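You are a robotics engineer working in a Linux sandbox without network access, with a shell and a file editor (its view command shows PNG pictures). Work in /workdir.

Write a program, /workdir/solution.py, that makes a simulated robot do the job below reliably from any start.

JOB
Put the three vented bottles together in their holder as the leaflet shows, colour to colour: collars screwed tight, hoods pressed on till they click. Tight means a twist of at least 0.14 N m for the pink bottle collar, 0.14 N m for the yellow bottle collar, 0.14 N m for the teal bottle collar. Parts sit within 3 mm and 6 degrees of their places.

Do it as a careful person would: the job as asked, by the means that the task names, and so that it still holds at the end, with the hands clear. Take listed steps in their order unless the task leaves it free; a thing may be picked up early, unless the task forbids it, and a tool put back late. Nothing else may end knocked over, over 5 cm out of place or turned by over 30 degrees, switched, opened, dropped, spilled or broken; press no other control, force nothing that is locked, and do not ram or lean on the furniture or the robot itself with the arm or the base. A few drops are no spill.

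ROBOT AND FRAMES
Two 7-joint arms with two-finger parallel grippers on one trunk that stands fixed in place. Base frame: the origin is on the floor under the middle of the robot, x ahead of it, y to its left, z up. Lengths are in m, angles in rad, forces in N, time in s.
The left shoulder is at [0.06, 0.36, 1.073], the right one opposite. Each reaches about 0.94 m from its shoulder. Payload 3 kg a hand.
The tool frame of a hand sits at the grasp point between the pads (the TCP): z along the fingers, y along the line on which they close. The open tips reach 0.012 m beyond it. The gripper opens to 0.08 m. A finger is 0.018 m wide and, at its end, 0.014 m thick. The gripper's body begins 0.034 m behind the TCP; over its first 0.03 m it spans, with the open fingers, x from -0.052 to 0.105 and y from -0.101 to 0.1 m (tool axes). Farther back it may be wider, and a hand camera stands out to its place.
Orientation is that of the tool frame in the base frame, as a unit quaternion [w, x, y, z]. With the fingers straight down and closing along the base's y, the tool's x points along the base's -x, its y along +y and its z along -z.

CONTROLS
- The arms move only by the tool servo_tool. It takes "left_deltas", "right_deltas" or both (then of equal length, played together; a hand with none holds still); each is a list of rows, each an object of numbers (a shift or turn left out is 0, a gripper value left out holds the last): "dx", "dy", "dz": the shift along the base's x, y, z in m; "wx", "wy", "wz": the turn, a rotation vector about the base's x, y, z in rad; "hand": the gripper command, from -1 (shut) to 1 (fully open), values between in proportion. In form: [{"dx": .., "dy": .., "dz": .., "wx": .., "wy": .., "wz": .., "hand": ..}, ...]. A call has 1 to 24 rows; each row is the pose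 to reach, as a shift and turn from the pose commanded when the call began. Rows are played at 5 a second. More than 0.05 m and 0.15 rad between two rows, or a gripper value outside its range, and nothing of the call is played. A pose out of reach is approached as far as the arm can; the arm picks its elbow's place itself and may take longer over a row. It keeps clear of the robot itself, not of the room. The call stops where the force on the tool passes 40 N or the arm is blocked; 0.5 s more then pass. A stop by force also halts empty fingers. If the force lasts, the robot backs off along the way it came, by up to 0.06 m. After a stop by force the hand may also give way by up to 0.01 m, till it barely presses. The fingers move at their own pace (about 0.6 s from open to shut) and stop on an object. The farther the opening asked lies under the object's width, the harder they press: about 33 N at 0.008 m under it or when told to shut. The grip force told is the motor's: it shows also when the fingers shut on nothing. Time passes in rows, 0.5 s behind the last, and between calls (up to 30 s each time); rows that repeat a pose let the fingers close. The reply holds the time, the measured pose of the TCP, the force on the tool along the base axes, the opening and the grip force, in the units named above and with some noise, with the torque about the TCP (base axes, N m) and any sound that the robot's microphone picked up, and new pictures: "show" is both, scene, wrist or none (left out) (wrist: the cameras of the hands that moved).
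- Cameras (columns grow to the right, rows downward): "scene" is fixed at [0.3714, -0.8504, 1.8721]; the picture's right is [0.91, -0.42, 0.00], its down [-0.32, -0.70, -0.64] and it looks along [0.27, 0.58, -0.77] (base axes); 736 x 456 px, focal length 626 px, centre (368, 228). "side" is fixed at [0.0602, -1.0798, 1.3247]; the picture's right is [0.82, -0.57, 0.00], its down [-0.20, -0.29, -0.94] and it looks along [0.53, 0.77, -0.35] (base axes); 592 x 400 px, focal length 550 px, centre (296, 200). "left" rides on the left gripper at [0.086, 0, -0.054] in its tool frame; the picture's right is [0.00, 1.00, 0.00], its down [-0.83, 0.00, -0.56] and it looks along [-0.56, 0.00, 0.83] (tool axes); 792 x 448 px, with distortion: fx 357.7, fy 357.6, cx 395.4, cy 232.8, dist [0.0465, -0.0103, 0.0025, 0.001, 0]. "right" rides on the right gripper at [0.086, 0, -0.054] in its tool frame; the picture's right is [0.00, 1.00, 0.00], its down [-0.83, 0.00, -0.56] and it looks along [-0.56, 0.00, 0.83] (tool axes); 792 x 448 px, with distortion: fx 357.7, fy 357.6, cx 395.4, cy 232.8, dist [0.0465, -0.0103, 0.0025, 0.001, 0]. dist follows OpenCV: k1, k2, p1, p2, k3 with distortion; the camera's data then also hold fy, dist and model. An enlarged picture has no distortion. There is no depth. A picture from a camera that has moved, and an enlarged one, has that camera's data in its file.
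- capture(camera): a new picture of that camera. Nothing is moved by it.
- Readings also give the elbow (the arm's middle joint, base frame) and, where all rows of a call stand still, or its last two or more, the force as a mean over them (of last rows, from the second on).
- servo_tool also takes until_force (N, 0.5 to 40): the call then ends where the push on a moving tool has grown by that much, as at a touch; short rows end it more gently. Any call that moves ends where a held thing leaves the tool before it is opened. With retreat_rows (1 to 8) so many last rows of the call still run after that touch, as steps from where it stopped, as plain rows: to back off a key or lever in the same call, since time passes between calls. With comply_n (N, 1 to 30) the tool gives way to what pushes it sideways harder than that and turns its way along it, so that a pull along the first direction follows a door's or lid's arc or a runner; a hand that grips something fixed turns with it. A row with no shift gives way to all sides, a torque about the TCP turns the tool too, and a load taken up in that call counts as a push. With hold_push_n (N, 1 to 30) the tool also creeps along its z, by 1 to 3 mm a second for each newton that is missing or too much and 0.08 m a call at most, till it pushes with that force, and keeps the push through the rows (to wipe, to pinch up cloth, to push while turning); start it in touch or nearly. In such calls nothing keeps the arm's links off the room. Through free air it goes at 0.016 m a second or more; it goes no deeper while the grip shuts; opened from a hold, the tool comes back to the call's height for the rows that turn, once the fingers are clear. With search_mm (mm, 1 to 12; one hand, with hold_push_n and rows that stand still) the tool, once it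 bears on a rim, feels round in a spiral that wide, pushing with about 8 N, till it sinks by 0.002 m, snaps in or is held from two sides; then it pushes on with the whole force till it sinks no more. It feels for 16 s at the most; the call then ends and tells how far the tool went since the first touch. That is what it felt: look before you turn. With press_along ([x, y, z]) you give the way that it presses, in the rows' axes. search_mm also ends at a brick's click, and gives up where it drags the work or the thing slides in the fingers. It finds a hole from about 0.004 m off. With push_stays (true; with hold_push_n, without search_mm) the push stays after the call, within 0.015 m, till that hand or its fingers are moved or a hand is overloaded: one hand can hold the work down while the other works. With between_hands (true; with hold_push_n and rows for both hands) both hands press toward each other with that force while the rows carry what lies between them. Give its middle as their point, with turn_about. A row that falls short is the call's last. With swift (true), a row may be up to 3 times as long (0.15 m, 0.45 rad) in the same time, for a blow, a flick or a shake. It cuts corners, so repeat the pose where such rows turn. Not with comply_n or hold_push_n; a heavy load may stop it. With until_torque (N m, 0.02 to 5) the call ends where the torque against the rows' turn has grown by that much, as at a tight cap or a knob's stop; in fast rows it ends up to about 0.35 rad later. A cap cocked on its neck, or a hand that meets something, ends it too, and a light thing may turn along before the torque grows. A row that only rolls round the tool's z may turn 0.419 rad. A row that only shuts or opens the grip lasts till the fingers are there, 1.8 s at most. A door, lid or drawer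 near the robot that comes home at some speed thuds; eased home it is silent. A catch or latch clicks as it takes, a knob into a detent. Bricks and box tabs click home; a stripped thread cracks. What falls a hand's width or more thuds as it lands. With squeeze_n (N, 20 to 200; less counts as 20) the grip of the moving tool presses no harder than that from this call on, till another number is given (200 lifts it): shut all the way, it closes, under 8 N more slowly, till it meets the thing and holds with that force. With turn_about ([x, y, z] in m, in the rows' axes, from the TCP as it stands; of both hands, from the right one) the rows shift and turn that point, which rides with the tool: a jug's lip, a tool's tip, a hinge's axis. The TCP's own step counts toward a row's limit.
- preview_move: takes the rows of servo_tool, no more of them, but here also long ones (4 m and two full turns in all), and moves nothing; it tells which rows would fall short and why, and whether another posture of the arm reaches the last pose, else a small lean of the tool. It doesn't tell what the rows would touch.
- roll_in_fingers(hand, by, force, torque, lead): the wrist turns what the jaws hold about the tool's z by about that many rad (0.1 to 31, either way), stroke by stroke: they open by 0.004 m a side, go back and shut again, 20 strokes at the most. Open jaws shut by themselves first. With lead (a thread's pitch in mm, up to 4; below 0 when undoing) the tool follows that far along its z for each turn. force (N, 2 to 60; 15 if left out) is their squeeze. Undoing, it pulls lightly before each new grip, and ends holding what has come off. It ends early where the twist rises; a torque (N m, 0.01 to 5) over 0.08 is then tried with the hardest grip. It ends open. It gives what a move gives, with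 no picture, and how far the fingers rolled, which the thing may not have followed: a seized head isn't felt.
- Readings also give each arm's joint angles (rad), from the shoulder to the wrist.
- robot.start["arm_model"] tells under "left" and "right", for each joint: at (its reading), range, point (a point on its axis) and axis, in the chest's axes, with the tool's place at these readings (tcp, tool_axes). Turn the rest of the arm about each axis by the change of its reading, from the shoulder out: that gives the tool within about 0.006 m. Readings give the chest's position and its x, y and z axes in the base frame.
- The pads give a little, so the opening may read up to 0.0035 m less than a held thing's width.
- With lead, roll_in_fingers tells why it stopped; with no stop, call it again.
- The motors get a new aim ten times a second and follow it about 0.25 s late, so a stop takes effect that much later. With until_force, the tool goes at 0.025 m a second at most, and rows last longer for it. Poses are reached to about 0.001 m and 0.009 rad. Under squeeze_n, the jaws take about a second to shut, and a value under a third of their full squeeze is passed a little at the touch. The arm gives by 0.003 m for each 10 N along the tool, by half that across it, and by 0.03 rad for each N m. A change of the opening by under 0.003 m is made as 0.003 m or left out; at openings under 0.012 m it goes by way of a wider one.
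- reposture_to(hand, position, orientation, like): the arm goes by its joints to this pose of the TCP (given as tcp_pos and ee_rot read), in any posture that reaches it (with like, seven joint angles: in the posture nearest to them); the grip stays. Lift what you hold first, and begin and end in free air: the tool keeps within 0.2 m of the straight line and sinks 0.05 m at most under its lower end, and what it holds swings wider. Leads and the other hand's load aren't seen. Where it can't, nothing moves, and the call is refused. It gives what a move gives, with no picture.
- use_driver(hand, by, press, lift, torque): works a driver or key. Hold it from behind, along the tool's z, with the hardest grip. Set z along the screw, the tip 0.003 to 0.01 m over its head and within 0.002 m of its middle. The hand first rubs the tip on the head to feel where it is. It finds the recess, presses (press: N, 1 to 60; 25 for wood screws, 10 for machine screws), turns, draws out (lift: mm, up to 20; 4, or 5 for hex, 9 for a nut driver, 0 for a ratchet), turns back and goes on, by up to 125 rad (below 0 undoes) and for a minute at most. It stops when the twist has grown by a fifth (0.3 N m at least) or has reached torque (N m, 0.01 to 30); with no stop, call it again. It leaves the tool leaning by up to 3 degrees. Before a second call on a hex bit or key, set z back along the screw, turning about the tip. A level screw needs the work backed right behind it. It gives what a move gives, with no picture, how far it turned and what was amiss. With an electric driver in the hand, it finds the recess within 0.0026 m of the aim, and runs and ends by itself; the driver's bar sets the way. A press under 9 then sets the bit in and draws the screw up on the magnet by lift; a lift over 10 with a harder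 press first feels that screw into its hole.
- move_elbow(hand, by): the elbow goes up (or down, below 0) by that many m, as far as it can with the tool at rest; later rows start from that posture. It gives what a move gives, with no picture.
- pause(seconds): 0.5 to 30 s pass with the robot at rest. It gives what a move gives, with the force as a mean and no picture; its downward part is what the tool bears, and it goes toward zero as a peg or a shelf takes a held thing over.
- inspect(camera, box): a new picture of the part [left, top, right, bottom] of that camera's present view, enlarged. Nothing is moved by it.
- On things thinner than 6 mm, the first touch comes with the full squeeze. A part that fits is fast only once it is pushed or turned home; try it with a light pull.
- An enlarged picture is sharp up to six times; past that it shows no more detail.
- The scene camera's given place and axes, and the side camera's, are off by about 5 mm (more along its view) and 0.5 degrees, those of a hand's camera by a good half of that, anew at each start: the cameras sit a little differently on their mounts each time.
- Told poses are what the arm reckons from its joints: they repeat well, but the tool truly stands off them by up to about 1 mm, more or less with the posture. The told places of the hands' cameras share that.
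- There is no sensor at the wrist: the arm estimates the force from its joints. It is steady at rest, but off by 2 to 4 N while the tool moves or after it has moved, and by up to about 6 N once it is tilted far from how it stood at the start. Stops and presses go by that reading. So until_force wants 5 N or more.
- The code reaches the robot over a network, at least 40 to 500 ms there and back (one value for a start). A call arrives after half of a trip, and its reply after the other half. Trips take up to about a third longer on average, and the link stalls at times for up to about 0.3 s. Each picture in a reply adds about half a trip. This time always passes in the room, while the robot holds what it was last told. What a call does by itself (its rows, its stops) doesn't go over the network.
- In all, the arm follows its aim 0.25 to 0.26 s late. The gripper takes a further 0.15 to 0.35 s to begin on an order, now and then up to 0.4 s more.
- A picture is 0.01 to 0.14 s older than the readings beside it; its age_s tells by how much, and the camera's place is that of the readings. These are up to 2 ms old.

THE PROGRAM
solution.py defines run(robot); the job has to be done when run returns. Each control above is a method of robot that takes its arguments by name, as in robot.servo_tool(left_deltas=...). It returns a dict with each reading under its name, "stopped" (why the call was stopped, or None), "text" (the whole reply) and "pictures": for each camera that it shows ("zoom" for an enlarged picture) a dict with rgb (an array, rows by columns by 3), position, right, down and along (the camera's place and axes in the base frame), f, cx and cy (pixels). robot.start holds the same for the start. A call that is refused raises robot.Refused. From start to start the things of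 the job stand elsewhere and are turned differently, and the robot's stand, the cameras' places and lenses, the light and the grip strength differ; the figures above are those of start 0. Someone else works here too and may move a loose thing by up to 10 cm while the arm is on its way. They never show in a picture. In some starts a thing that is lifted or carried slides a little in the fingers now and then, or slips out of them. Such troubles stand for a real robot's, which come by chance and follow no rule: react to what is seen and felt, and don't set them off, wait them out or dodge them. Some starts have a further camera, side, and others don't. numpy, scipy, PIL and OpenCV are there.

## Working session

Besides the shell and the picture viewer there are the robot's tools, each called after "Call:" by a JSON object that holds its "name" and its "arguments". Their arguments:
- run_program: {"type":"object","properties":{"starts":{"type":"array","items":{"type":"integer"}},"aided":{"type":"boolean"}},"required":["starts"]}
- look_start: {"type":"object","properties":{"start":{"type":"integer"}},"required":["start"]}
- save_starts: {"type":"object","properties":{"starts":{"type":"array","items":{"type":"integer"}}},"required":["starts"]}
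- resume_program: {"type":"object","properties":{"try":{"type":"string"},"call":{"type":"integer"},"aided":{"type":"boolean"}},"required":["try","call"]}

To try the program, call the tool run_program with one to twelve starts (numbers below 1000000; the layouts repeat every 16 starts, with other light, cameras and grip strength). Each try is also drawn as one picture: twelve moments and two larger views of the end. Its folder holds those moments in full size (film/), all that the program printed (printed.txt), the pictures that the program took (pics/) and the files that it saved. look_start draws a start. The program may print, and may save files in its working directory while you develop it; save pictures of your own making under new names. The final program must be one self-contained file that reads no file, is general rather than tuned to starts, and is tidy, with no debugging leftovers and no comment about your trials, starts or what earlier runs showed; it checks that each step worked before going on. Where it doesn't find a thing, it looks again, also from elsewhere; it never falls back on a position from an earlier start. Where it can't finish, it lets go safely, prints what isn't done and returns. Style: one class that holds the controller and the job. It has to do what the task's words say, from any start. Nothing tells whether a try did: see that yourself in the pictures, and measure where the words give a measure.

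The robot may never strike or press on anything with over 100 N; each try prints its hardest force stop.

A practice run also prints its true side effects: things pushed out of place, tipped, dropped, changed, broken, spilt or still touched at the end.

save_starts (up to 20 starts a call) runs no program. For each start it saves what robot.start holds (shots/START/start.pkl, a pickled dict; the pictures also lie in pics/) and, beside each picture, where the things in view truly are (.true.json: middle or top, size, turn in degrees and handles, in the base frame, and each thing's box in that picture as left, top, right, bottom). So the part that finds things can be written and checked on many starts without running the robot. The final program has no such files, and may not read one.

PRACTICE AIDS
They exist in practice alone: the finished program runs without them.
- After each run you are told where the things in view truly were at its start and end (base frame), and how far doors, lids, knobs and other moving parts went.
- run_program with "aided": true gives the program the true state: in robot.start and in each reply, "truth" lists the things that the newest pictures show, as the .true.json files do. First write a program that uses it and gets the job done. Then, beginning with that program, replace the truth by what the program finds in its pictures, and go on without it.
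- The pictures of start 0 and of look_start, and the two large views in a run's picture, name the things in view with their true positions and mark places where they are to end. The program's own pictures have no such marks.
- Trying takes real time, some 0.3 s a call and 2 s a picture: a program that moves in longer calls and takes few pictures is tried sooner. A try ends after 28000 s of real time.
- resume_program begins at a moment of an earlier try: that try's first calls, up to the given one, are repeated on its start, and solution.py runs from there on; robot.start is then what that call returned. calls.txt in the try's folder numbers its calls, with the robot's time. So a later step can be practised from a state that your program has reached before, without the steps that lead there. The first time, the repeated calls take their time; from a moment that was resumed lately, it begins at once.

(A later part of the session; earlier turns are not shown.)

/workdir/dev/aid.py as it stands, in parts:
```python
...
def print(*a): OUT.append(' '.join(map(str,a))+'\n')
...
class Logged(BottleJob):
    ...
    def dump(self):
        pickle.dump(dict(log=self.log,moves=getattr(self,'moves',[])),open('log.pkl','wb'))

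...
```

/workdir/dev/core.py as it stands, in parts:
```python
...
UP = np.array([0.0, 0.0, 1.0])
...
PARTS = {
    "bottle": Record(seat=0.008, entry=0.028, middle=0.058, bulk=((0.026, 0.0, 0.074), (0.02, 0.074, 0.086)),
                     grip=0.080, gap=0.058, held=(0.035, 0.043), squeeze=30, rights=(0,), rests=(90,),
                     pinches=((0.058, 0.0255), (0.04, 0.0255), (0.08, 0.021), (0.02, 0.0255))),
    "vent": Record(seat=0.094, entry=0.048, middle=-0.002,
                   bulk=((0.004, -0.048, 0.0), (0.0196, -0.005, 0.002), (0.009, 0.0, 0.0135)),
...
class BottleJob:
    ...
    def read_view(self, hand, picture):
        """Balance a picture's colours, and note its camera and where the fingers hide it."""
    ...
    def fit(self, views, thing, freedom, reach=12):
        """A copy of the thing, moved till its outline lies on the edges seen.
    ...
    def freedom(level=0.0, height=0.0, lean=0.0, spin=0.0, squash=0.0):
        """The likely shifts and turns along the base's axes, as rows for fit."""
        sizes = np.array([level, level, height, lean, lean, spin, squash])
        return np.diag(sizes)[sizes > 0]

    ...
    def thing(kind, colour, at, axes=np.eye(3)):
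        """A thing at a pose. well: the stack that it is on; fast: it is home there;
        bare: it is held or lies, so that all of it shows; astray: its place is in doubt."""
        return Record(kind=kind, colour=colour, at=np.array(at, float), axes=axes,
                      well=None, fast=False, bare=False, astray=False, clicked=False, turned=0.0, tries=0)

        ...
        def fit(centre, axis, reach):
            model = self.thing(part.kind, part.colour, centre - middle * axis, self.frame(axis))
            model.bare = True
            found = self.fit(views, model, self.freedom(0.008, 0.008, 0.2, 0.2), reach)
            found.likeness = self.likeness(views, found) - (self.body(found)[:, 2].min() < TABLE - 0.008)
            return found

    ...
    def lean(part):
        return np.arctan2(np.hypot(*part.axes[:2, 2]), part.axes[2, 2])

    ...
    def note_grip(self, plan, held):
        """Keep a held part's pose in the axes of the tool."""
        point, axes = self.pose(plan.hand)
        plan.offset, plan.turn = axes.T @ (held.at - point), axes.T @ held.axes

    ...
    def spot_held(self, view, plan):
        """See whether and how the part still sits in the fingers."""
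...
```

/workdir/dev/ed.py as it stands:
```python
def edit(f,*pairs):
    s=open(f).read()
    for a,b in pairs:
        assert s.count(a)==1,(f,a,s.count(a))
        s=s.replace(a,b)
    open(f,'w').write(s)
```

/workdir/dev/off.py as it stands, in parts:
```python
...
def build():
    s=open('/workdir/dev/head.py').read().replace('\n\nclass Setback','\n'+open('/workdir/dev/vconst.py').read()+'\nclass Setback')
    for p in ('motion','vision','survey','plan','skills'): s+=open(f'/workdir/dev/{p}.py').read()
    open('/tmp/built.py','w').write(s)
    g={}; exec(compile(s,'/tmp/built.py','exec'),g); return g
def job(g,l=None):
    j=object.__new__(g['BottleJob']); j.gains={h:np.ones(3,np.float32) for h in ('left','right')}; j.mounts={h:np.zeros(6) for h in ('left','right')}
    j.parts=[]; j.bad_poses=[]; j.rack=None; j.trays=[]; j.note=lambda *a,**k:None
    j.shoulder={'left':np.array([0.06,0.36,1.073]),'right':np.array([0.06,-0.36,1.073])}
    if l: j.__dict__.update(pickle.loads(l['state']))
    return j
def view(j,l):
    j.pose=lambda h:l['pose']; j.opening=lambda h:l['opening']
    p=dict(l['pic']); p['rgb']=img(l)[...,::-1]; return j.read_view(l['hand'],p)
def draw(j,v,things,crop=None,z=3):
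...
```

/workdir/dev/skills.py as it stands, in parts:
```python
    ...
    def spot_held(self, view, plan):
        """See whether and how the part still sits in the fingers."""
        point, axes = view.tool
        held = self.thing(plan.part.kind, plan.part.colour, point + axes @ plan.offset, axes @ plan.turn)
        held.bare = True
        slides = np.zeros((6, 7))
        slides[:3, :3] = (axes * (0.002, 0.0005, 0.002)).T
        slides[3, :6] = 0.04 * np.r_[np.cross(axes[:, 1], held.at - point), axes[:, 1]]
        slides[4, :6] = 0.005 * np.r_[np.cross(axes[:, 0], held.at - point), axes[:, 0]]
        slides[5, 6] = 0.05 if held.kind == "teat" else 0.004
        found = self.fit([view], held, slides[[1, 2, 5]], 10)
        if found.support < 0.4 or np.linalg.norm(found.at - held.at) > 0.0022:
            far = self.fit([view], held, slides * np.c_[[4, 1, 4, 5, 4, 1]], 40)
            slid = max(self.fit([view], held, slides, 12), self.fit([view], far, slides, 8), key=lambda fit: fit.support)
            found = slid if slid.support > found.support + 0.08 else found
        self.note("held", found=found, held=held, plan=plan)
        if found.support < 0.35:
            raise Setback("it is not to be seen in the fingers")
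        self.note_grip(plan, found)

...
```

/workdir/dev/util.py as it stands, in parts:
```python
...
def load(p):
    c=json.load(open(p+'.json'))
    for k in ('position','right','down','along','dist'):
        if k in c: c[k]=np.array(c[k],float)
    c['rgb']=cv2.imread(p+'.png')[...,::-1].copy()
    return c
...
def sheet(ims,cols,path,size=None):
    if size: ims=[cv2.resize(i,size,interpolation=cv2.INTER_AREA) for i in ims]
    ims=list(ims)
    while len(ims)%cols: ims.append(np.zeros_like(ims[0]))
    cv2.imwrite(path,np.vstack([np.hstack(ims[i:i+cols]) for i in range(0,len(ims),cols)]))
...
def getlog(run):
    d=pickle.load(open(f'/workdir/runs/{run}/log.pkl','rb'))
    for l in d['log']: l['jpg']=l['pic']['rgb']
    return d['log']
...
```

```bash
cd /workdir/dev; head -3 ../runs/023_start0/out.txt | cut -c1-400; cat > /tmp/h.py <<'EOF'
from off import *
import re
g=build(); j=job(g); R=g['Record']; UP=g['UP']
s=pickle.load(open('/workdir/runs/025_start0/start.pkl','rb'))
j.readings=s
line=open('/workdir/runs/023_start0/out.txt').read()
m=re.findall(r"'\(([-\d. ]+)\)'",line)[:2]; j.mounts={h:np.array(x.split(),float)/1000 for h,x in zip(('left','right'),m)}
v=j.read_view('right',s['pictures']['right'])
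t=[t for t in s['truth'] if 'yellow bottle collar' in t['name']][0]; print(t['centre'],t['tilt'])
p,ax=v.tool
at=np.array(t['centre'])-0.0108*UP+np.array([-0.0005,0.0005,0])
held=j.thing('collar','yellow',at); held.bare=True
slides = np.zeros((6, 7))
slides[:3, :3] = (ax * (0.002, 0.0005, 0.002)).T
slides[3, :6] = 0.04 * np.r_[np.cross(ax[:, 1], held.at - p), ax[:, 1]]
slides[4, :6] = 0.005 * np.r_[np.cross(ax[:, 0], held.at - p), ax[:, 0]]
slides[5, 6] =0.004
f=j.fit([v],held,slides[[1,2,5]],10); far=j.fit([v],held,slides*np.c_[[4,1,4,5,4,1]],40); a=j.fit([v],held,slides,12); b=j.fit([v],far,slides,8)
for x in (f,far,a,b): print((ax.T@(x.at-at)*1000).round(1),round(x.support,2),round(x.seen,2))
sheet([draw(j,v,[x],300,2) for x in (f,b)],2,'/tmp/s.png')
EOF
python3 /tmp/h.py 2>&1 || PYTHONPATH=. python3 /tmp/h.py
```

```text
[64] survey holder [ 7.813e-01  4.230e-02 -4.000e-04] n=15 mounts ['(0.7 0.7 6.3 -0.4 0.0 4.0)', '(2.2 -1.6 2.3 0.1 -0.2 -2.1)'] trays [ 0.764 -0.262] 0.056 s0.61 [0.752 0.326] -0.007 s0.61 rack (-0.0 0.0 -0.2) 
   h(0.7 -1.5 0.1) h(0.8 -1.0 0.0) h(0.7 -0.5 -0.0) v(-0.9 -0.3 -0.0) v(-0.8 -0.0 -0.1) t(-1.8 0.0 -0.1) t(-0.7 -0.2 -0.1) t(-1.9 0.1 -0.1) v(-1.1 -0.4 0.0) c(-1.4 -0.4 -0.3) c(-1.6 0.1 -0.5) c(-1.6 -0.2 -0.4) b(0.5 -1.7 -0.1) b(0.5 -1.2 -0.0) b(1.0 -0.5 -0.1)
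[64] plan pink bottle [0.752 0.282 0.744] lean0.00 c0.0 left -> pink pick -0.01 0.00 put -0.00 0.00
Traceback (most recent call last):
  File "/tmp/h.py", line 1, in <module>
    from off import *
ModuleNotFoundError: No module named 'off'Traceback (most recent call last):
  File "/tmp/h.py", line 1, in <module>
    from off import *
  File "/workdir/dev/off.py", line 3, in <module>
    from util import *
  File "/workdir/dev/util.py", line 1, in <module>
    import json,cv2,numpy as np
ModuleNotFoundError: No module named 'cv2'
```

View /tmp/s.png

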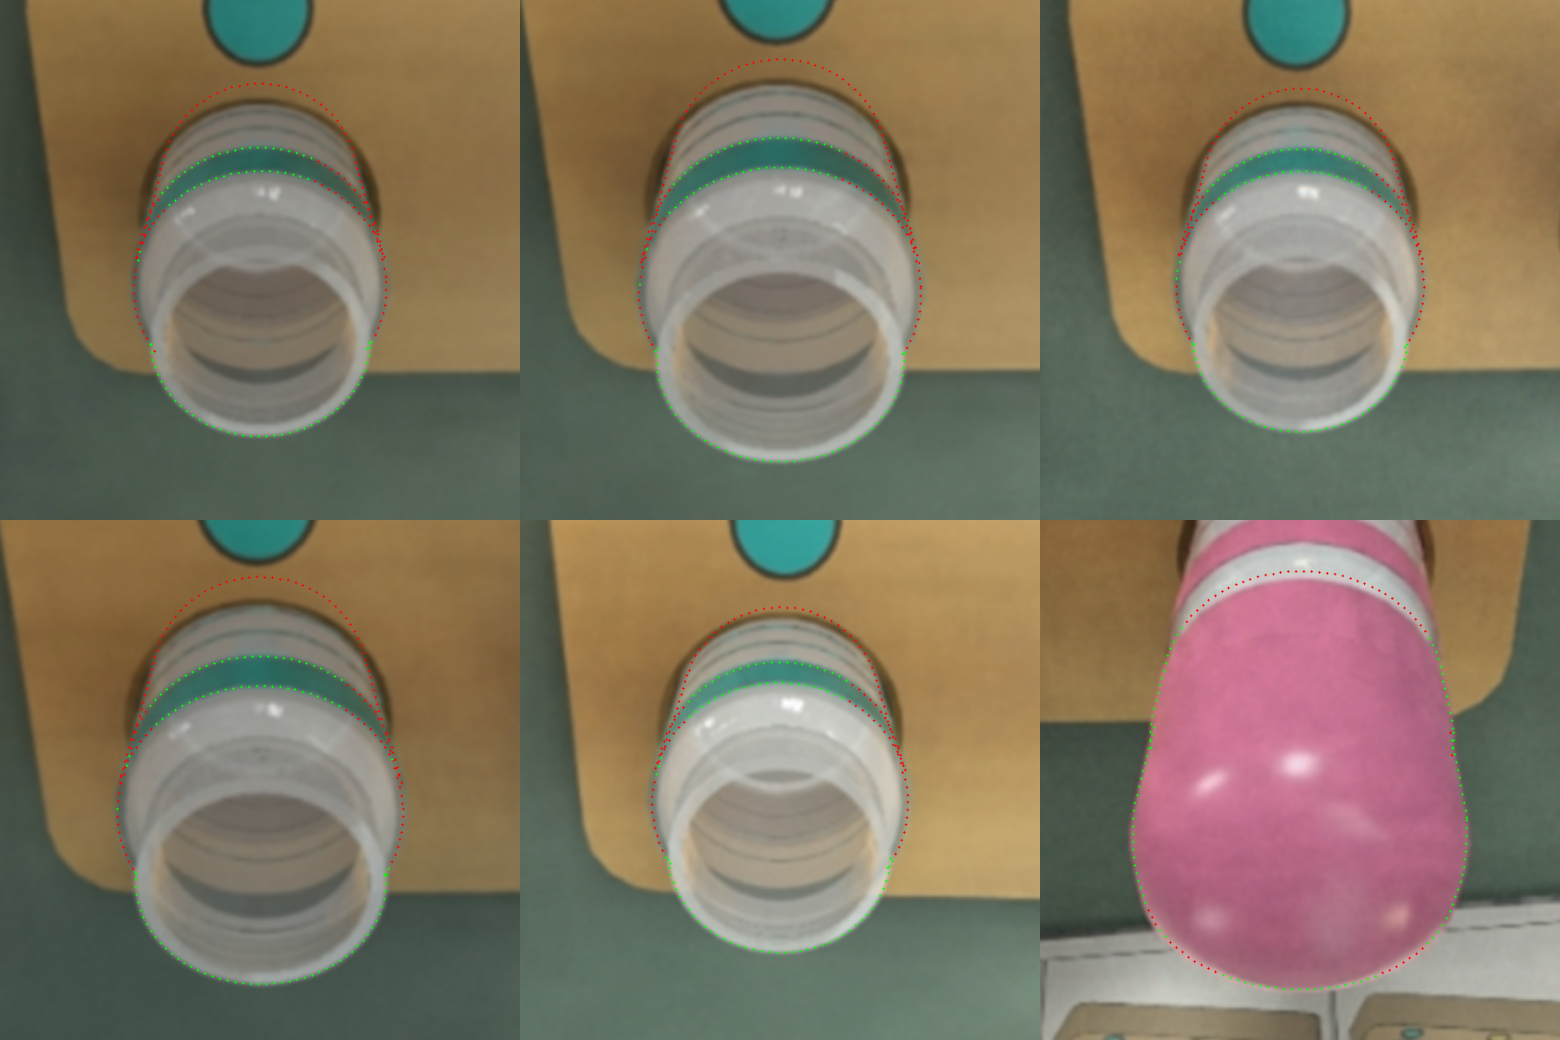

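```bash
cd /workdir/dev; cp /tmp/h.py t_h4.py; python3 t_h4.py
```

```text
[0.774, 0.03, 0.926] 0
[0.  0.1 1.2] 0.69 0.77
[0.6 0.1 0.8] 0.71 0.75
[0.6 0.1 0.8] 0.71 0.75
[0.6 0.1 0.8] 0.71 0.75
```

View /tmp/s.png

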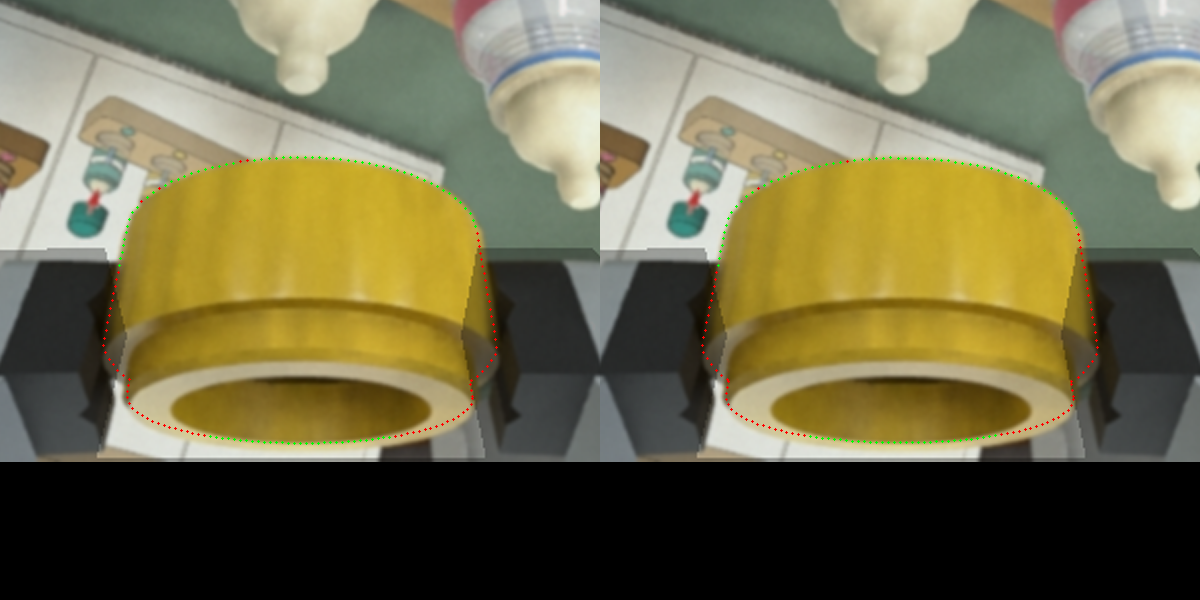

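```bash
cd /workdir/runs; cat > /workdir/dev/t_slides.py <<'EOF'
import re,glob,numpy as np,sys
n=0
for f in sorted(glob.glob('/workdir/runs/*/out.txt')):
    if f.split('/')[3][:3]<(sys.argv[1] if len(sys.argv)>1 else '015'): continue
    kind=None;perr=None
    for l in open(f):
        m=re.match(r'\[\d+\] plan (\S+) (\w+).*pick (\S+) (\S+)',l)
        if m: kind=m[1]+' '+m[2]+' tilt '+m[4]
        m=re.match(r'\[(\d+)\] (pick|held) d\((.*?)\) lean(\S+) det\S+ s(\S+) (?:err\((.*?)\) tt(\d+))?',l)
        if m:
            d=np.array(m[3].split(),float); e=np.array(m[6].split(),float) if m[6] else np.zeros(3)
            if m[2]=='pick': perr=e; continue
            n+=1
            if np.linalg.norm(d)>2 or np.linalg.norm(e)>3.2 or (m[7] and int(m[7])>3): print(f.split('/')[3],m[1],kind,'d',d,'lean',m[4],'s',m[5],'err',e,'pickerr',perr,'tt',m[7])
print(n)
EOF
python3 /workdir/dev/t_slides.py
```

```text
020_start17 126 teal bottle tilt 0.17 d [ 2.1 -0.2  0. ] lean 0.019 s 0.88/1.00 err [-0.4  0.5 -0.2] pickerr [0.1 1.  0. ] tt 1
020_start17 177 None vent tilt 0.26 d [ 1.7  0.6 -0.9] lean 0.038 s 0.62/0.74 err [ 0.2 -1.3 -0.6] pickerr [-0.2 -1.1 -0.9] tt 0
020_start17 234 None teat tilt 0.26 d [-1.3  0.5  1.7] lean 0.070 s 0.66/0.74 err [ 2.1 -0.9 -1.4] pickerr [ 0.7 -0.3  0. ] tt 0
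020_start20 131 yellow bottle tilt 0.00 d [ 1.  -1.2  3.3] lean 0.039 s 0.93/1.00 err [ 3.1  0.9 -2.8] pickerr [ 1.6  0.9 -0. ] tt 0
020_start20 152 teal bottle tilt 0.17 d [ 2.  -0.5  0.5] lean 0.023 s 0.89/1.00 err [ 2.   0.6 -0.1] pickerr [1.5 1.5 0. ] tt 0
020_start20 200 None vent tilt 0.26 d [ 2.8  0.7 -1.6] lean 0.073 s 0.68/0.74 err [-2.3 -0.6  0.3] pickerr [-1.2 -0.3  0.1] tt 1
020_start20 228 None vent tilt 0.26 d [ 3.1  0.3 -3.3] lean 0.043 s 0.63/0.73 err [1.2 1.1 1.7] pickerr [ 3.9 -1.5 -0. ] tt 0
020_start20 839 pink collar tilt 0.44 d [2.9 0.4 1.7] lean 0.033 s 0.89/0.78 err [-2.6 -0.3  0. ] pickerr [-2.4  0.9 -0.2] tt 2
020_start22 448 pink collar tilt 0.00 d [-1.5  1.1  2.3] lean 0.052 s 0.60/0.69 err [ 0.4  0.6 -2.9] pickerr [ 0.5  0.1 -0.2] tt 0
020_start22 639 pink hood tilt -0.17 d [ 2.5 -0.4  2.1] lean 0.011 s 0.47/0.50 err [-1.5 -0.7  3.1] pickerr [ 0.1  2.  -0. ] tt 12
020_start22 645 pink hood tilt -0.17 d [-0.4  0.9  2.7] lean 0.141 s 0.49/0.61 err [-0.7 -0.6 -0.4] pickerr [ 0.1  2.  -0. ] tt 12
020_start22 651 pink hood tilt -0.17 d [ 2.   0.2 -1.2] lean 0.118 s 0.62/0.57 err [-0.3 -0.1  0.3] pickerr [ 0.1  2.  -0. ] tt 9
020_start22 658 pink hood tilt -0.17 d [ 4.1 -0.5 -0.2] lean 0.147 s 0.62/0.57 err [-2.9 -0.1  1.5] pickerr [ 0.1  2.  -0. ] tt 6
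020_start25 636 pink collar tilt 0.44 d [ 0.9 -0.5  0.9] lean 0.011 s 0.79/0.79 err [-3.1 -1.  -0.8] pickerr [-1.9  1.9 -0.2] tt 0
020_start26 240 None teat tilt 0.09 d [-2.5  0.3  4.7] lean 0.034 s 0.52/0.70 err [ 1.8  0.5 -3.9] pickerr [-1.2  0.1 -0. ] tt 0
020_start26 275 None teat tilt 0.19 d [ 18.8   1.4 -22.2] lean 0.211 s 0.91/0.42 err [ 7.8  7.6 25. ] pickerr [ 0.4 -0.4  0.1] tt 9
020_start26 339 None teat tilt 0.17 d [-3.8  0.7  5.2] lean 0.071 s 0.74/0.74 err [ 2.1  0.6 -4.3] pickerr [-0.6 -0.3 -0. ] tt 0
020_start27 100 teal bottle tilt 0.00 d [ 1.9 -0.2  0.6] lean 0.010 s 0.86/1.00 err [-0.5 -1.1 -0.1] pickerr [-0.1 -1.  -0. ] tt 0
022_start22 275 None teat tilt 0.00 d [0.  0.4 2.1] lean 0.008 s 0.89/0.65 err [ 0.   0.  -2.3] pickerr [-0.3  0.4  0. ] tt 0
022_start22 414 yellow collar tilt 0.00 d [-0.   0.3 -2.9] lean 0.003 s 0.71/0.44 err [-2.2  0.3  1.8] pickerr [ 0.9 -0.4 -0.2] tt 3
022_start22 421 yellow collar tilt 0.00 d [-0.   0.1 -2. ] lean 0.004 s 0.60/0.39 err [-2.5  0.8  2.5] pickerr [ 0.9 -0.4 -0.2] tt 8
022_start22 427 yellow collar tilt 0.00 d [0.  0.1 0.2] lean 0.002 s 0.56/0.39 err [-1.9  0.5  2.8] pickerr [ 0.9 -0.4 -0.2] tt 9
022_start22 727 teal hood tilt 0.00 d [-0.  -0.1  4.5] lean 0.009 s 0.73/0.41 err [ 0.4  0.6 -0.9] pickerr [-0.1  1.3 -0. ] tt 0
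022_start23 252 None teat tilt 0.00 d [-0.   0.2  2.4] lean 0.002 s 0.86/0.68 err [ 1.7  0.9 -2.5] pickerr [1.7 1.1 0. ] tt 0
022_start25 534 pink collar tilt 0.44 d [-0.3  0.1 -0.1] lean 0.059 s 0.67/0.75 err [-0.6 -0.5 -1.4] pickerr [ 0.3 -0.6 -1.2] tt 4
022_start26 87 pink bottle tilt 0.09 d [ 2.1 -0.6  5.3] lean 0.007 s 0.83/1.00 err [0.4 0.5 1.6] pickerr [ 1.1 -0.1  0. ] tt 0
022_start26 200 None vent tilt 0.35 d [-1.9  0.3  7.1] lean 0.017 s 0.47/0.81 err [ 5.6  2.7 -5.2] pickerr [ 0.5 -0.1 -1. ] tt 1
022_start26 222 None teat tilt 0.00 d [-0.   0.2  2.3] lean 0.003 s 0.79/0.65 err [ 0.6 -0.4 -1.6] pickerr [0.3 0.6 0. ] tt 0
022_start26 263 None teat tilt 0.35 d [1.9 1.8 8.5] lean 0.042 s 0.62/0.91 err [ 0.1  0.2 -0.8] pickerr [-0.8 -0.3 -0. ] tt 0
022_start26 401 yellow collar tilt 0.09 d [-1.2  1.1  2.7] lean 0.005 s 0.66/0.76 err [ 1.1  1.1 -2. ] pickerr [-0.1  0.  -0.2] tt 0
022_start26 408 yellow collar tilt 0.09 d [ 0.  -0.4  1. ] lean 0.003 s 0.46/0.75 err [ 1.5  1.  -2.9] pickerr [-0.1  0.  -0.2] tt 5
022_start26 416 yellow collar tilt 0.09 d [ 0.   0.  -0.2] lean 0.006 s 0.47/0.76 err [ 1.   1.4 -3.3] pickerr [-0.1  0.  -0.2] tt 5
022_start26 724 teal hood tilt 0.00 d [0.  0.3 5.9] lean 0.004 s 0.79/0.48 err [ 0.9 -0.   0.6] pickerr [0.9 0.9 0. ] tt 0
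022_start3 310 None teat tilt 0.00 d [0.  0.7 2. ] lean 0.001 s 0.89/0.65 err [ 2.8  0.6 -1.7] pickerr [ 2.8 -0.  -0. ] tt 0
023_start0 590 yellow collar tilt 0.26 d [-5.3  0.8  4. ] lean 0.044 s 0.60/0.82 err [ 4.2  1.8 -2.9] pickerr [-1.2  0.7 -0.2] tt 0
023_start0 597 yellow collar tilt 0.26 d [ 0.  -0.4  0.7] lean 0.007 s 0.41/0.83 err [ 4.2  1.4 -2.9] pickerr [-1.2  0.7 -0.2] tt 2
023_start0 604 yellow collar tilt 0.26 d [-0.   0.  -0.4] lean 0.015 s 0.41/0.82 err [ 4.2  2.  -2.9] pickerr [-1.2  0.7 -0.2] tt 1
023_start0 612 yellow collar tilt 0.26 d [ 4.   1.3 -2.5] lean 0.025 s 0.62/0.77 err [-0.6  0.5 -1.3] pickerr [-1.2  0.7 -0.2] tt 1
023_start0 1510 pink collar tilt -0.52 d [-0.  -2.1 -0.4] lean 0.003 s 0.71/0.41 err [-0.5 -0.7  0.1] pickerr [-1.1 -0.8 -0.2] tt 0
023_start1 759 yellow collar tilt -0.52 d [ 2.3 -1.6 -0.8] lean 0.071 s 0.80/0.54 err [-1.1  0.6  0.2] pickerr [ 0.1  1.6 -0.2] tt 0
023_start1 767 yellow collar tilt -0.52 d [-0.   0.5  0.4] lean 0.015 s 0.59/0.51 err [-0.2  0.5  2.5] pickerr [ 0.1  1.6 -0.2] tt 8
023_start3 1155 pink collar tilt 0.00 d [-0.2  0.   3.6] lean 0.039 s 0.87/0.76 err [ 1.1  0.7 -0.5] pickerr [ 1.4  0.4 -0.2] tt 0
252
```

```bash
cd /workdir/dev; ls ../runs/*/log.pkl -la | awk '$5>1e6{print $9,int($5/1e6)}' | tr '\n' ' '; cat > mk_held.py <<'EOF'
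# collects (pick view, held views) pairs from logs into /workdir/dev/held.pkl
from off import *
import glob,os
out=[]
for f in sorted(glob.glob('/workdir/runs/0[2-9][0-9]_*/log.pkl')):
    if os.path.getsize(f)<1e6: continue
    run=f.split('/')[3]; L=getlog(run); cur=None
    for l in L:
        s=l['stack']
        if s[-2:]==['pick','look']: cur=dict(run=run,pick=l,held=[]); out.append(cur)
        elif s[-3:]==['put','view_from','look'] and cur and l['truth']: cur['held'].append(l)
out=[c for c in out if c['held']]
print(len(out)); 
for i in range(0,len(out),100): pickle.dump(out[i:i+100],open(f'held{i//100}.pkl','wb'))
EOF
python3 mk_held.py; ls -la held*.pkl; python3 - <<'EOF'
from off import *
L=getlog('022_start26'); print(L[30]['stack'],L[31]['stack'],L[32]['stack']); print(L[32]['truth'][0])
EOF
```

```text
../runs/009_start1/log.pkl 14 ../runs/010_start10/log.pkl 9 ../runs/010_start12/log.pkl 10 ../runs/010_start13/log.pkl 5 ../runs/010_start2/log.pkl 8 ../runs/010_start3/log.pkl 4 ../runs/010_start5/log.pkl 4 ../runs/011_start3/log.pkl 6 ../runs/011_start5/log.pkl 4 ../runs/012_start12/log.pkl 11 ../runs/013_start0/log.pkl 14 ../runs/013_start2/log.pkl 12 ../runs/013_start3/log.pkl 7 ../runs/013_start5/log.pkl 10 ../runs/016_start3/log.pkl 2 ../runs/017_start3/log.pkl 1 ../runs/018_start3/log.pkl 1 ../runs/020_start17/log.pkl 15 ../runs/020_start20/log.pkl 19 ../runs/020_start22/log.pkl 11 ../runs/020_start23/log.pkl 2 ../runs/020_start24/log.pkl 4 ../runs/020_start25/log.pkl 16 ../runs/020_start26/log.pkl 19 ../runs/020_start27/log.pkl 14 ../runs/021_start0/log.pkl 13 ../runs/021_start1/log.pkl 13 ../runs/021_start2/log.pkl 10 ../runs/021_start3/log.pkl 11 ../runs/022_start22/log.pkl 11 ../runs/022_start23/log.pkl 12 ../runs/022_start24/log.pkl 12 ../runs/022_start25/log.pkl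 13 ../runs/022_start26/log.pkl 15 ../runs/022_start3/log.pkl 12 ../runs/023_start1/log.pkl 22 ../runs/023_start2/log.pkl 19 ../runs/023_start3/log.pkl 24 0
['run', 'advance', 'carry', 'pick', 'view_from'] ['run', 'run', 'advance', 'carry', 'pick'] ['run', 'advance', 'carry', 'put', 'view_from']
{'name': 'bamboo bottle holder', 'centre': [0.782, -0.028, 0.758], 'size': [0.275, 0.105, 0.036], 'yaw': -90.0, 'tilt': 0, 'foot_top_z': [0.74, 0.776]}ls: cannot access 'held*.pkl': No such file or directory
```

```bash
cd /workdir/dev; sed -i "s/s\[-2:\]==\['pick','look'\]/s[-1]=='pick'/; s/s\[-3:\]==\['put','view_from','look'\]/s[-2:]==['put','view_from']/" mk_held.py; python3 mk_held.py; ls -la held*.pkl
cat > t_held2.py <<'EOF'
from off import *
import glob
g=build(); R=g['Record']; UP=g['UP']; PARTS=g['PARTS']
NAMES={'bottle':'vented','vent':'vent tube','teat':'teat','collar':'collar','hood':'hood'}
LIFT={'bottle':0.043,'vent':-0.017,'teat':0.017,'collar':0.0108,'hood':0.018}
def terr(p,truth):
    c=[(np.array(t['centre'])-LIFT[p.kind]*p.axes[:,2],t) for t in truth if NAMES[p.kind] in t['name'] and (p.colour is None or p.colour in t['name'])]
    if not c: return None,None
    a,t=min(c,key=lambda x:np.linalg.norm(x[0]-p.at)); return p.at-a,t['tilt']
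res=[]
for f in sorted(glob.glob('held?.pkl')):
  for c in pickle.load(open(f,'rb')):
    l=c['pick']; j=job(g,l); v=view(j,l); hand=l['hand']
    part=min((p for p in j.parts if not p.well),key=lambda p:np.linalg.norm(p.at+PARTS[p.kind].grip*p.axes[:,2]-v.tool[0]))
    jaw=v.tool[1][:,1]
    held=j.thing(part.kind,part.colour,part.at-jaw*(jaw@(part.at-v.tool[0])),part.axes); held.bare=part.bare
    if part.kind=='teat': held.axes=(np.eye(3)+min(l['opening']/0.0098-1,0)*np.outer(jaw,jaw))@held.axes
    found=j.fit([v],held,j.freedom(0.001,lean=0.003,squash=0.05),10)
    plan=R(hand=hand,part=part); j.note_grip(plan,found if found.support>0.4 else held)
    e0,_=terr(found,l['truth'])
    if e0 is None: continue
    e0=v.tool[1].T@e0
    for n,l in enumerate(c['held']):
        j=job(g,l); v=view(j,l); got={}
        j.note=lambda tag,**k:got.update(k)
        before=plan.offset.copy()
        try: j.spot_held(v,plan)
        except g['Setback']: pass
        fo=got['found']; e,tt=terr(fo,l['truth'])
        if e is None: continue
        en,_=terr(got['held'],l['truth'])
        res.append(dict(run=c['run'],t=l['clock'],kind=part.kind,n=n,e=e*1000,en=en*1000,e0=e0*1000,tt=tt,lean=np.degrees(j.lean(fo)),s=fo.support,d=(plan.offset-before)*1000))
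pickle.dump(res,open('/tmp/heldres.pkl','wb'))
for k in NAMES:
    r=[x for x in res if x['kind']==k and x['n']==0]
    h=np.array([np.hypot(*x['e'][:2]) for x in r]); z=np.array([abs(x['e'][2]) for x in r]); a=np.array([abs(x['tt']-x['lean']) for x in r]); hn=np.array([np.hypot(*x['en'][:2]) for x in r])
    print(k,len(r),'level rms %.2f max %.1f (prior %.2f %.1f)| z rms %.2f max %.1f | lean rms %.1f max %.1f | min s %.2f'%(np.sqrt(np.mean(h**2)),h.max(),np.sqrt(np.mean(hn**2)),hn.max(),np.sqrt(np.mean(z**2)),z.max(),np.sqrt(np.mean(a**2)),a.max(),min(x['s'] for x in r)))
if len(sys.argv)>1:
  for x in res:
    if np.hypot(*x['e'][:2])>2.6 or abs(x['e'][2])>3 or abs(x['tt']-x['lean'])>3.5 or x['s']<0.45: print(x['run'],round(x['t']),x['kind'],x['n'],'e',x['e'].round(1),'prior',x['en'].round(1),'d',x['d'].round(1),'tt',x['tt'],round(x['lean']),'s%.2f'%x['s'])
EOF
time python3 t_held2.py 1
```

```text
221
-rw-r--r-- 1 agent agent 25275127 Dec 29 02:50 held0.pkl
-rw-r--r-- 1 agent agent 25963551 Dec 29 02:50 held1.pkl
-rw-r--r-- 1 agent agent  5071507 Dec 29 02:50 held2.pkl
bottle 44 level rms 1.43 max 3.3 (prior 1.53 3.2)| z rms 0.53 max 1.2 | lean rms 0.4 max 0.8 | min s 0.81
vent 43 level rms 1.68 max 4.1 (prior 1.75 4.3)| z rms 0.84 max 1.7 | lean rms 0.4 max 0.8 | min s 0.59
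teat 47 level rms 1.64 max 6.5 (prior 1.46 2.9)| z rms 1.73 max 8.6 | lean rms 1.4 max 8.8 | min s 0.48
collar 46 level rms 1.61 max 3.3 (prior 1.61 3.3)| z rms 0.72 max 2.0 | lean rms 0.7 max 4.0 | min s 0.49
hood 41 level rms 1.33 max 3.0 (prior 1.43 2.7)| z rms 0.75 max 1.7 | lean rms 1.8 max 11.5 | min s 0.49
020_start20 131 bottle 0 e [ 2.7  1.2 -0.7] prior [2.8 1.7 0.5] d [-0.  -0.5  1.2] tt 0 0 s0.91
020_start20 152 bottle 0 e [ 3.2  0.6 -0.4] prior [3.  1.  0.7] d [-0.  -0.4  1.2] tt 0 0 s0.88
020_start20 172 vent 0 e [2.8 1.1 0. ] prior [ 2.8  0.8 -0.8] d [-0.   0.3 -0.9] tt 0 0 s0.90
020_start20 228 vent 0 e [4.  1.  0.2] prior [ 4.2  0.5 -0.7] d [ 0.   0.5 -1. ] tt 0 1 s0.63
020_start20 252 teat 0 e [ 2.1  2.  -0.1] prior [ 2.2  0.8 -0.7] d [ 0.   1.1 -0.6] tt 0 0 s0.48
020_start20 323 teat 0 e [-0.6  1.4  3.2] prior [2.  1.  2.3] d [ 3.   0.4 -0.9] tt 0 1 s0.90
020_start20 995 hood 0 e [ 2.4  1.5 -0.7] prior [ 2.4  1.1 -0.7] d [ 0.   0.4 -0. ] tt 0 0 s0.98
020_start20 1024 hood 0 e [ 2.5  1.6 -0.6] prior [2.4 1.3 0.5] d [-0.   0.3  1.1] tt 0 0 s0.88
020_start22 269 collar 0 e [-2.7  1.   0.8] prior [-2.7  1.  -1.1] d [ 0.  -0.  -1.9] tt 0 0 s0.51
020_start22 639 hood 0 e [ 0.3 -1.  -0.2] prior [ 1.2 -0.8  4.7] d [ 0.  -0.2  5. ] tt 12 0 s0.49
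020_start22 645 hood 1 e [-0.4 -0.8 -0.9] prior [-1.2 -1.7 -0.8] d [1.4 1.1 0.3] tt 12 7 s0.52
020_start22 651 hood 2 e [-0.1 -0.2 -0.2] prior [-0.1 -0.7 -1.3] d [-0.   0.4 -1.1] tt 9 1 s0.39
020_start22 658 hood 3 e [-1.   0.5  0.4] prior [-1.1  0.   1.4] d [0. 0. 0.] tt 6 8 s0.33
020_start26 275 teat 0 e [4.6 4.5 8.6] prior [-0.   0.2  0.2] d [ 3.1  1.  -8.8] tt 9 18 s0.88
020_start27 620 collar 0 e [-2.7  2.   0.6] prior [-2.6  2.1  0.4] d [ 0.  -0.1 -0.2] tt 0 0 s0.77
022_start22 421 collar 2 e [-2.5  0.8  2.5] prior [-2.5  0.7  0.5] d [ 0.   0.1 -2. ] tt 8 0 s0.58
022_start22 427 collar 3 e [-1.9  0.5  2.8] prior [-1.9  0.4  3. ] d [0.  0.1 0.2] tt 9 0 s0.58
022_start26 408 collar 1 e [ 1.5  1.  -2.9] prior [ 1.3  1.4 -2. ] d [ 0.  -0.4  1. ] tt 5 0 s0.46
022_start26 416 collar 2 e [ 1.   1.3 -3.3] prior [ 1.1  1.3 -3.5] d [-0.   0.  -0.2] tt 5 0 s0.47
022_start3 310 teat 0 e [ 2.9  0.5 -2. ] prior [ 2.9 -0.2  0.3] d [-0.   0.7  2.3] tt 0 0 s0.90
023_start1 759 collar 0 e [-1.1  0.6  0.2] prior [-1.6 -1.  -1.7] d [ 2.3 -1.6 -0.8] tt 0 4 s0.80
023_start1 767 collar 1 e [-0.2  0.5  2.6] prior [-0.5  0.9  2.9] d [0.  0.5 0.4] tt 8 1 s0.57
real	0m42.156s
user	0m42.313s
sys	0m0.179s
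```

```bash
cd /workdir/dev; cp skills.py old/skills_026.py; cp plan.py old/plan_026.py; cp motion.py old/motion_026.py; cp survey.py old/survey_026.py; cp vision.py old/vision_026.py; python3 - <<'EOF'
from ed import edit
edit('skills.py',('''        """See whether and how the part still sits in the fingers."""''','''        """See whether the part is still in the fingers, and how far it has sunk or swung between the pads."""'''),
('''        slides = np.zeros((6, 7))
        slides[:3, :3] = (axes * (0.002, 0.0005, 0.002)).T
        slides[3, :6] = 0.04 * np.r_[np.cross(axes[:, 1], held.at - point), axes[:, 1]]
        slides[4, :6] = 0.005 * np.r_[np.cross(axes[:, 0], held.at - point), axes[:, 0]]
        slides[5, 6] = 0.05 if held.kind == "teat" else 0.004
        found = self.fit([view], held, slides[[1, 2, 5]], 10)
        if found.support < 0.4 or np.linalg.norm(found.at - held.at) > 0.0022:
            far = self.fit([view], held, slides * np.c_[[4, 1, 4, 5, 4, 1]], 40)
            slid = max(self.fit([view], held, slides, 12), self.fit([view], far, slides, 8), key=lambda fit: fit.support)
            found = slid if slid.support > found.support + 0.08 else found
''','''        slides, pads = np.zeros((5, 7)), point + 0.006 * axes[:, 2]
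        slides[:2, :3] = 0.0005 * axes[:, 1], 0.002 * UP
        slides[2, 6] = 0.05 if held.kind == "teat" else 0.004
        slides[3, :6] = 0.04 * np.r_[np.cross(axes[:, 1], held.at - pads), axes[:, 1]]
        slides[4, :6] = 0.005 * np.r_[np.cross(axes[:, 0], held.at - pads), axes[:, 0]]
        far = self.fit([view], held, slides * np.c_[[1, 4, 1, 5, 4]], 40)
        sunk = self.fit([view], held, slides[:3], 10)
        swung = max((self.fit([view], start, slides, 10) for start in (held, far)), key=lambda fit: fit.support)
        found = swung if swung.support > sunk.support + 0.1 else sunk
'''))
EOF
time python3 t_held2.py 1
```

```text
bottle 44 level rms 1.42 max 3.1 (prior 1.53 3.2)| z rms 0.51 max 1.2 | lean rms 0.4 max 1.4 | min s 0.81
vent 43 level rms 1.69 max 4.3 (prior 1.75 4.3)| z rms 0.84 max 1.7 | lean rms 0.5 max 1.1 | min s 0.60
teat 47 level rms 1.39 max 3.0 (prior 1.46 2.9)| z rms 1.11 max 2.5 | lean rms 1.2 max 5.1 | min s 0.47
collar 46 level rms 1.61 max 3.3 (prior 1.61 3.3)| z rms 0.64 max 1.8 | lean rms 1.5 max 7.6 | min s 0.59
hood 41 level rms 1.33 max 2.9 (prior 1.43 2.7)| z rms 0.80 max 2.0 | lean rms 1.9 max 11.6 | min s 0.49
020_start20 131 bottle 0 e [ 2.7  1.2 -0.7] prior [2.8 1.7 0.5] d [-0.  -0.5  1.2] tt 0 0 s0.91
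020_start20 152 bottle 0 e [ 3.   0.6 -0.3] prior [3.  1.  0.7] d [ 0.2 -0.4  1. ] tt 0 0 s0.87
020_start20 172 vent 0 e [2.8 1.1 0. ] prior [ 2.8  0.8 -0.8] d [ 0.   0.3 -0.9] tt 0 0 s0.90
020_start20 228 vent 0 e [4.2 1.2 0.1] prior [ 4.2  0.5 -0.7] d [-0.2  0.6 -0.8] tt 0 0 s0.74
020_start20 252 teat 0 e [ 2.2  2.  -0.2] prior [ 2.2  0.8 -0.7] d [-0.1  1.1 -0.5] tt 0 0 s0.49
020_start20 277 teat 0 e [-0.2 -0.1 -0.9] prior [-1.4 -1.2  0.2] d [-2.6  1.2  1.8] tt 0 5 s0.66
020_start20 995 hood 0 e [ 2.4  1.5 -0.7] prior [ 2.4  1.1 -0.7] d [ 0.   0.4 -0. ] tt 0 0 s0.98
020_start20 1024 hood 0 e [ 2.4  1.6 -0.5] prior [2.4 1.3 0.5] d [0.1 0.3 1. ] tt 0 0 s0.88
020_start22 269 collar 0 e [-2.7  1.2  0.3] prior [-2.7  1.  -1.1] d [ 0.3  0.1 -1.4] tt 0 2 s0.61
020_start22 639 hood 0 e [ 1.2 -0.6 -2. ] prior [ 1.2 -0.8  4.7] d [-1.2  0.1  6.6] tt 12 0 s0.49
020_start22 645 hood 1 e [-0.3 -0.6 -1.8] prior [-0.3 -1.4 -2.5] d [ 0.1  0.7 -0.7] tt 12 0 s0.48
020_start25 636 collar 0 e [-2.9 -1.  -0.8] prior [-2.9 -0.5  0.4] d [ 0.5 -0.5  1.1] tt 0 0 s0.76
020_start27 620 collar 0 e [-2.6  2.   0.6] prior [-2.6  2.1  0.4] d [-0.1 -0.1 -0.2] tt 0 0 s0.77
022_start25 274 teat 0 e [-1.7 -0.8  0.6] prior [-1.1 -1.3  0.7] d [1.6 0.7 0.1] tt 0 4 s0.85
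022_start3 310 teat 0 e [ 2.9  0.5 -2. ] prior [ 2.9 -0.2  0.3] d [0.  0.7 2.3] tt 0 0 s0.90
023_start1 584 teat 0 e [-0.8 -0.7  1.5] prior [ 0.  -0.9 -0.1] d [ 2.1  0.1 -1.6] tt 0 4 s0.83
023_start1 759 collar 0 e [-1.5  0.4  0.2] prior [-1.6 -1.  -1.7] d [ 2.6 -1.5 -0.8] tt 0 8 s0.76
023_start1 767 collar 1 e [-0.7  0.   1.8] prior [-0.9  0.8  2.9] d [-0.5  0.8  1.1] tt 8 3 s0.65
real	0m53.869s
user	0m53.787s
sys	0m0.290s
```

```bash
cd /workdir/runs; awk -F'[][]' '$2>=385 && $2<=475' 022_start22/out.txt | cut -c1-170; echo; awk -F'[][]' '$2>=385 && $2<=465' 022_start26/out.txt | cut -c1-170; echo; cat 02[0-3]*/out.txt | grep -E "^\[[0-9]+\] (plan|lower)" | awk '/plan/{k=$4; n=0} /lower/{n++; split($3,a,"="); s=a[2]*1000; key=k" try"n; c[key]++; if(s>(k=="teat"?13:3)) f[key]++} END{for(x in c) print x,c[x],f[x]+0}' | sort
```

```text
[388] screwed d(0.1 0.2 -0.6) lean0.001 det1.00 s0.82/1.00 err(-0.8 0.9 -0.8) tt0
[388] plan yellow collar [ 0.561 -0.37   0.744] lean0.00 c3.1 right -> yellow pick 2.18 0.00 put 0.03 0.00
[400] pick d(0.2 -0.1 0.0) lean0.000 det0.99 s0.64/0.51 err(0.9 -0.4 -0.2) tt0 F[0.5, 0.0, 2.0] z0.7592 o0.0498 g28.4 
[407] held d(-0.0 -0.8 0.5) lean0.006 det0.99 s0.75/0.52 err(-1.4 0.4 0.6) tt0
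[411] lower short=0.0082 F[1.6, 1.0, -0.5] z0.8529 o0.0495 g27.3 TOUCH
[414] held d(-0.0 0.3 -2.9) lean0.003 det0.99 s0.71/0.44 err(-2.2 0.3 1.8) tt3
[418] lower short=0.0085 F[1.9, 0.6, 0.0] z0.8503 o0.0495 g27.0 TOUCH
[421] held d(-0.0 0.1 -2.0) lean0.004 det0.99 s0.60/0.39 err(-2.5 0.8 2.5) tt8
[425] lower short=0.0075 F[1.2, 0.8, 0.5] z0.8473 o0.0495 g27.4 TOUCH
[427] held d(0.0 0.1 0.2) lean0.002 det0.99 s0.56/0.39 err(-1.9 0.5 2.8) tt9
[432] lower short=0.0074 F[1.5, -0.1, 0.6] z0.8474 o0.0495 g27.5 TOUCH
[434] SETBACK why=it does not go down
[454] guess d(1.5 0.3 -4.0) lean0.000 det1.00 s0.94/1.00 err(-0.1 0.9 -0.2) tt0 at=[0.5529 0.0139 0.74  ] like=1.3301
[454] plan yellow collar [0.553 0.014 0.74 ] lean0.00 c0.7 left -> yellow pick -0.01 0.00 put -0.01 0.00
[466] pick d(-0.3 0.5 -0.0) lean0.000 det1.01 s0.94/0.48 err(0.7 1.3 -0.2) tt0 F[-1.4, -0.2, 0.7] z0.7559 o0.0495 g24.7 
[470] held d(0.0 0.0 -0.0) lean0.003 det1.01 s0.84/0.48 err(1.0 0.9 0.1) tt0
[475] lower short=0.0002 F[-0.6, 0.0, 1.2] z0.8451 o0.0495 g25.8 TOUCH

[385] screwed d(-0.1 -0.3 0.9) lean0.007 det1.00 s0.84/1.00 err(-1.8 0.6 0.7) tt0
[385] plan yellow collar [ 0.666 -0.406  0.744] lean0.00 c2.4 right -> yellow pick -0.98 0.09 put 0.23 0.09
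[396] pick d(-0.2 -0.5 0.0) lean0.001 det1.02 s0.69/0.61 err(-0.1 0.0 -0.2) tt0 F[0.4, 0.4, 0.2] z0.7601 o0.0495 g25.7 
[401] held d(-1.2 1.1 2.7) lean0.005 det1.02 s0.66/0.76 err(1.1 1.1 -2.0) tt0
[405] lower short=0.0055 F[-0.6, -0.2, -0.4] z0.8532 o0.0495 g26.1 TOUCH
[408] held d(0.0 -0.4 1.0) lean0.003 det1.02 s0.46/0.75 err(1.5 1.0 -2.9) tt5
[413] lower short=0.0034 F[0.5, 0.4, -0.2] z0.852 o0.0495 g25.5 TOUCH
[416] held d(0.0 0.0 -0.2) lean0.006 det1.02 s0.47/0.76 err(1.0 1.4 -3.3) tt5
[420] lower short=-0.0014 F[-1.1, -0.8, 1.7] z0.847 o0.0495 g25.3 TOUCH
[423] seated d(-0.0 0.0 1.1) lean0.011 det1.00 s0.91/1.00 err(-1.3 0.4 0.9) tt0
[423] strokes right 0.10 1.13..-0.47
[438] stroke turned=1.6077 stops=0 F[-2.3, -0.2, 8.9] z0.8443 o0.0493 g44.7 
[444] again miss=[-0.0006 -0.0014 -0.0055] trace=2.9999
[451] stroke turned=3.1998 stops=0 F[0.0, -0.1, 6.2] z0.8433 o0.0502 g44.6 
[456] again miss=[-0.0008 -0.0003 -0.0058] trace=2.9998
[464] stroke turned=4.7998 stops=0 F[-1.5, -0.8, 7.3] z0.8449 o0.0495 g44.2 

bottle try1 47 8
collar try1 48 8
collar try2 9 3
collar try3 3 2
collar try4 2 2
hood try1 42 1
hood try2 1 1
hood try3 1 1
hood try4 1 1
hood try5 1 1
teat try1 51 1
vent try1 46 0
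```

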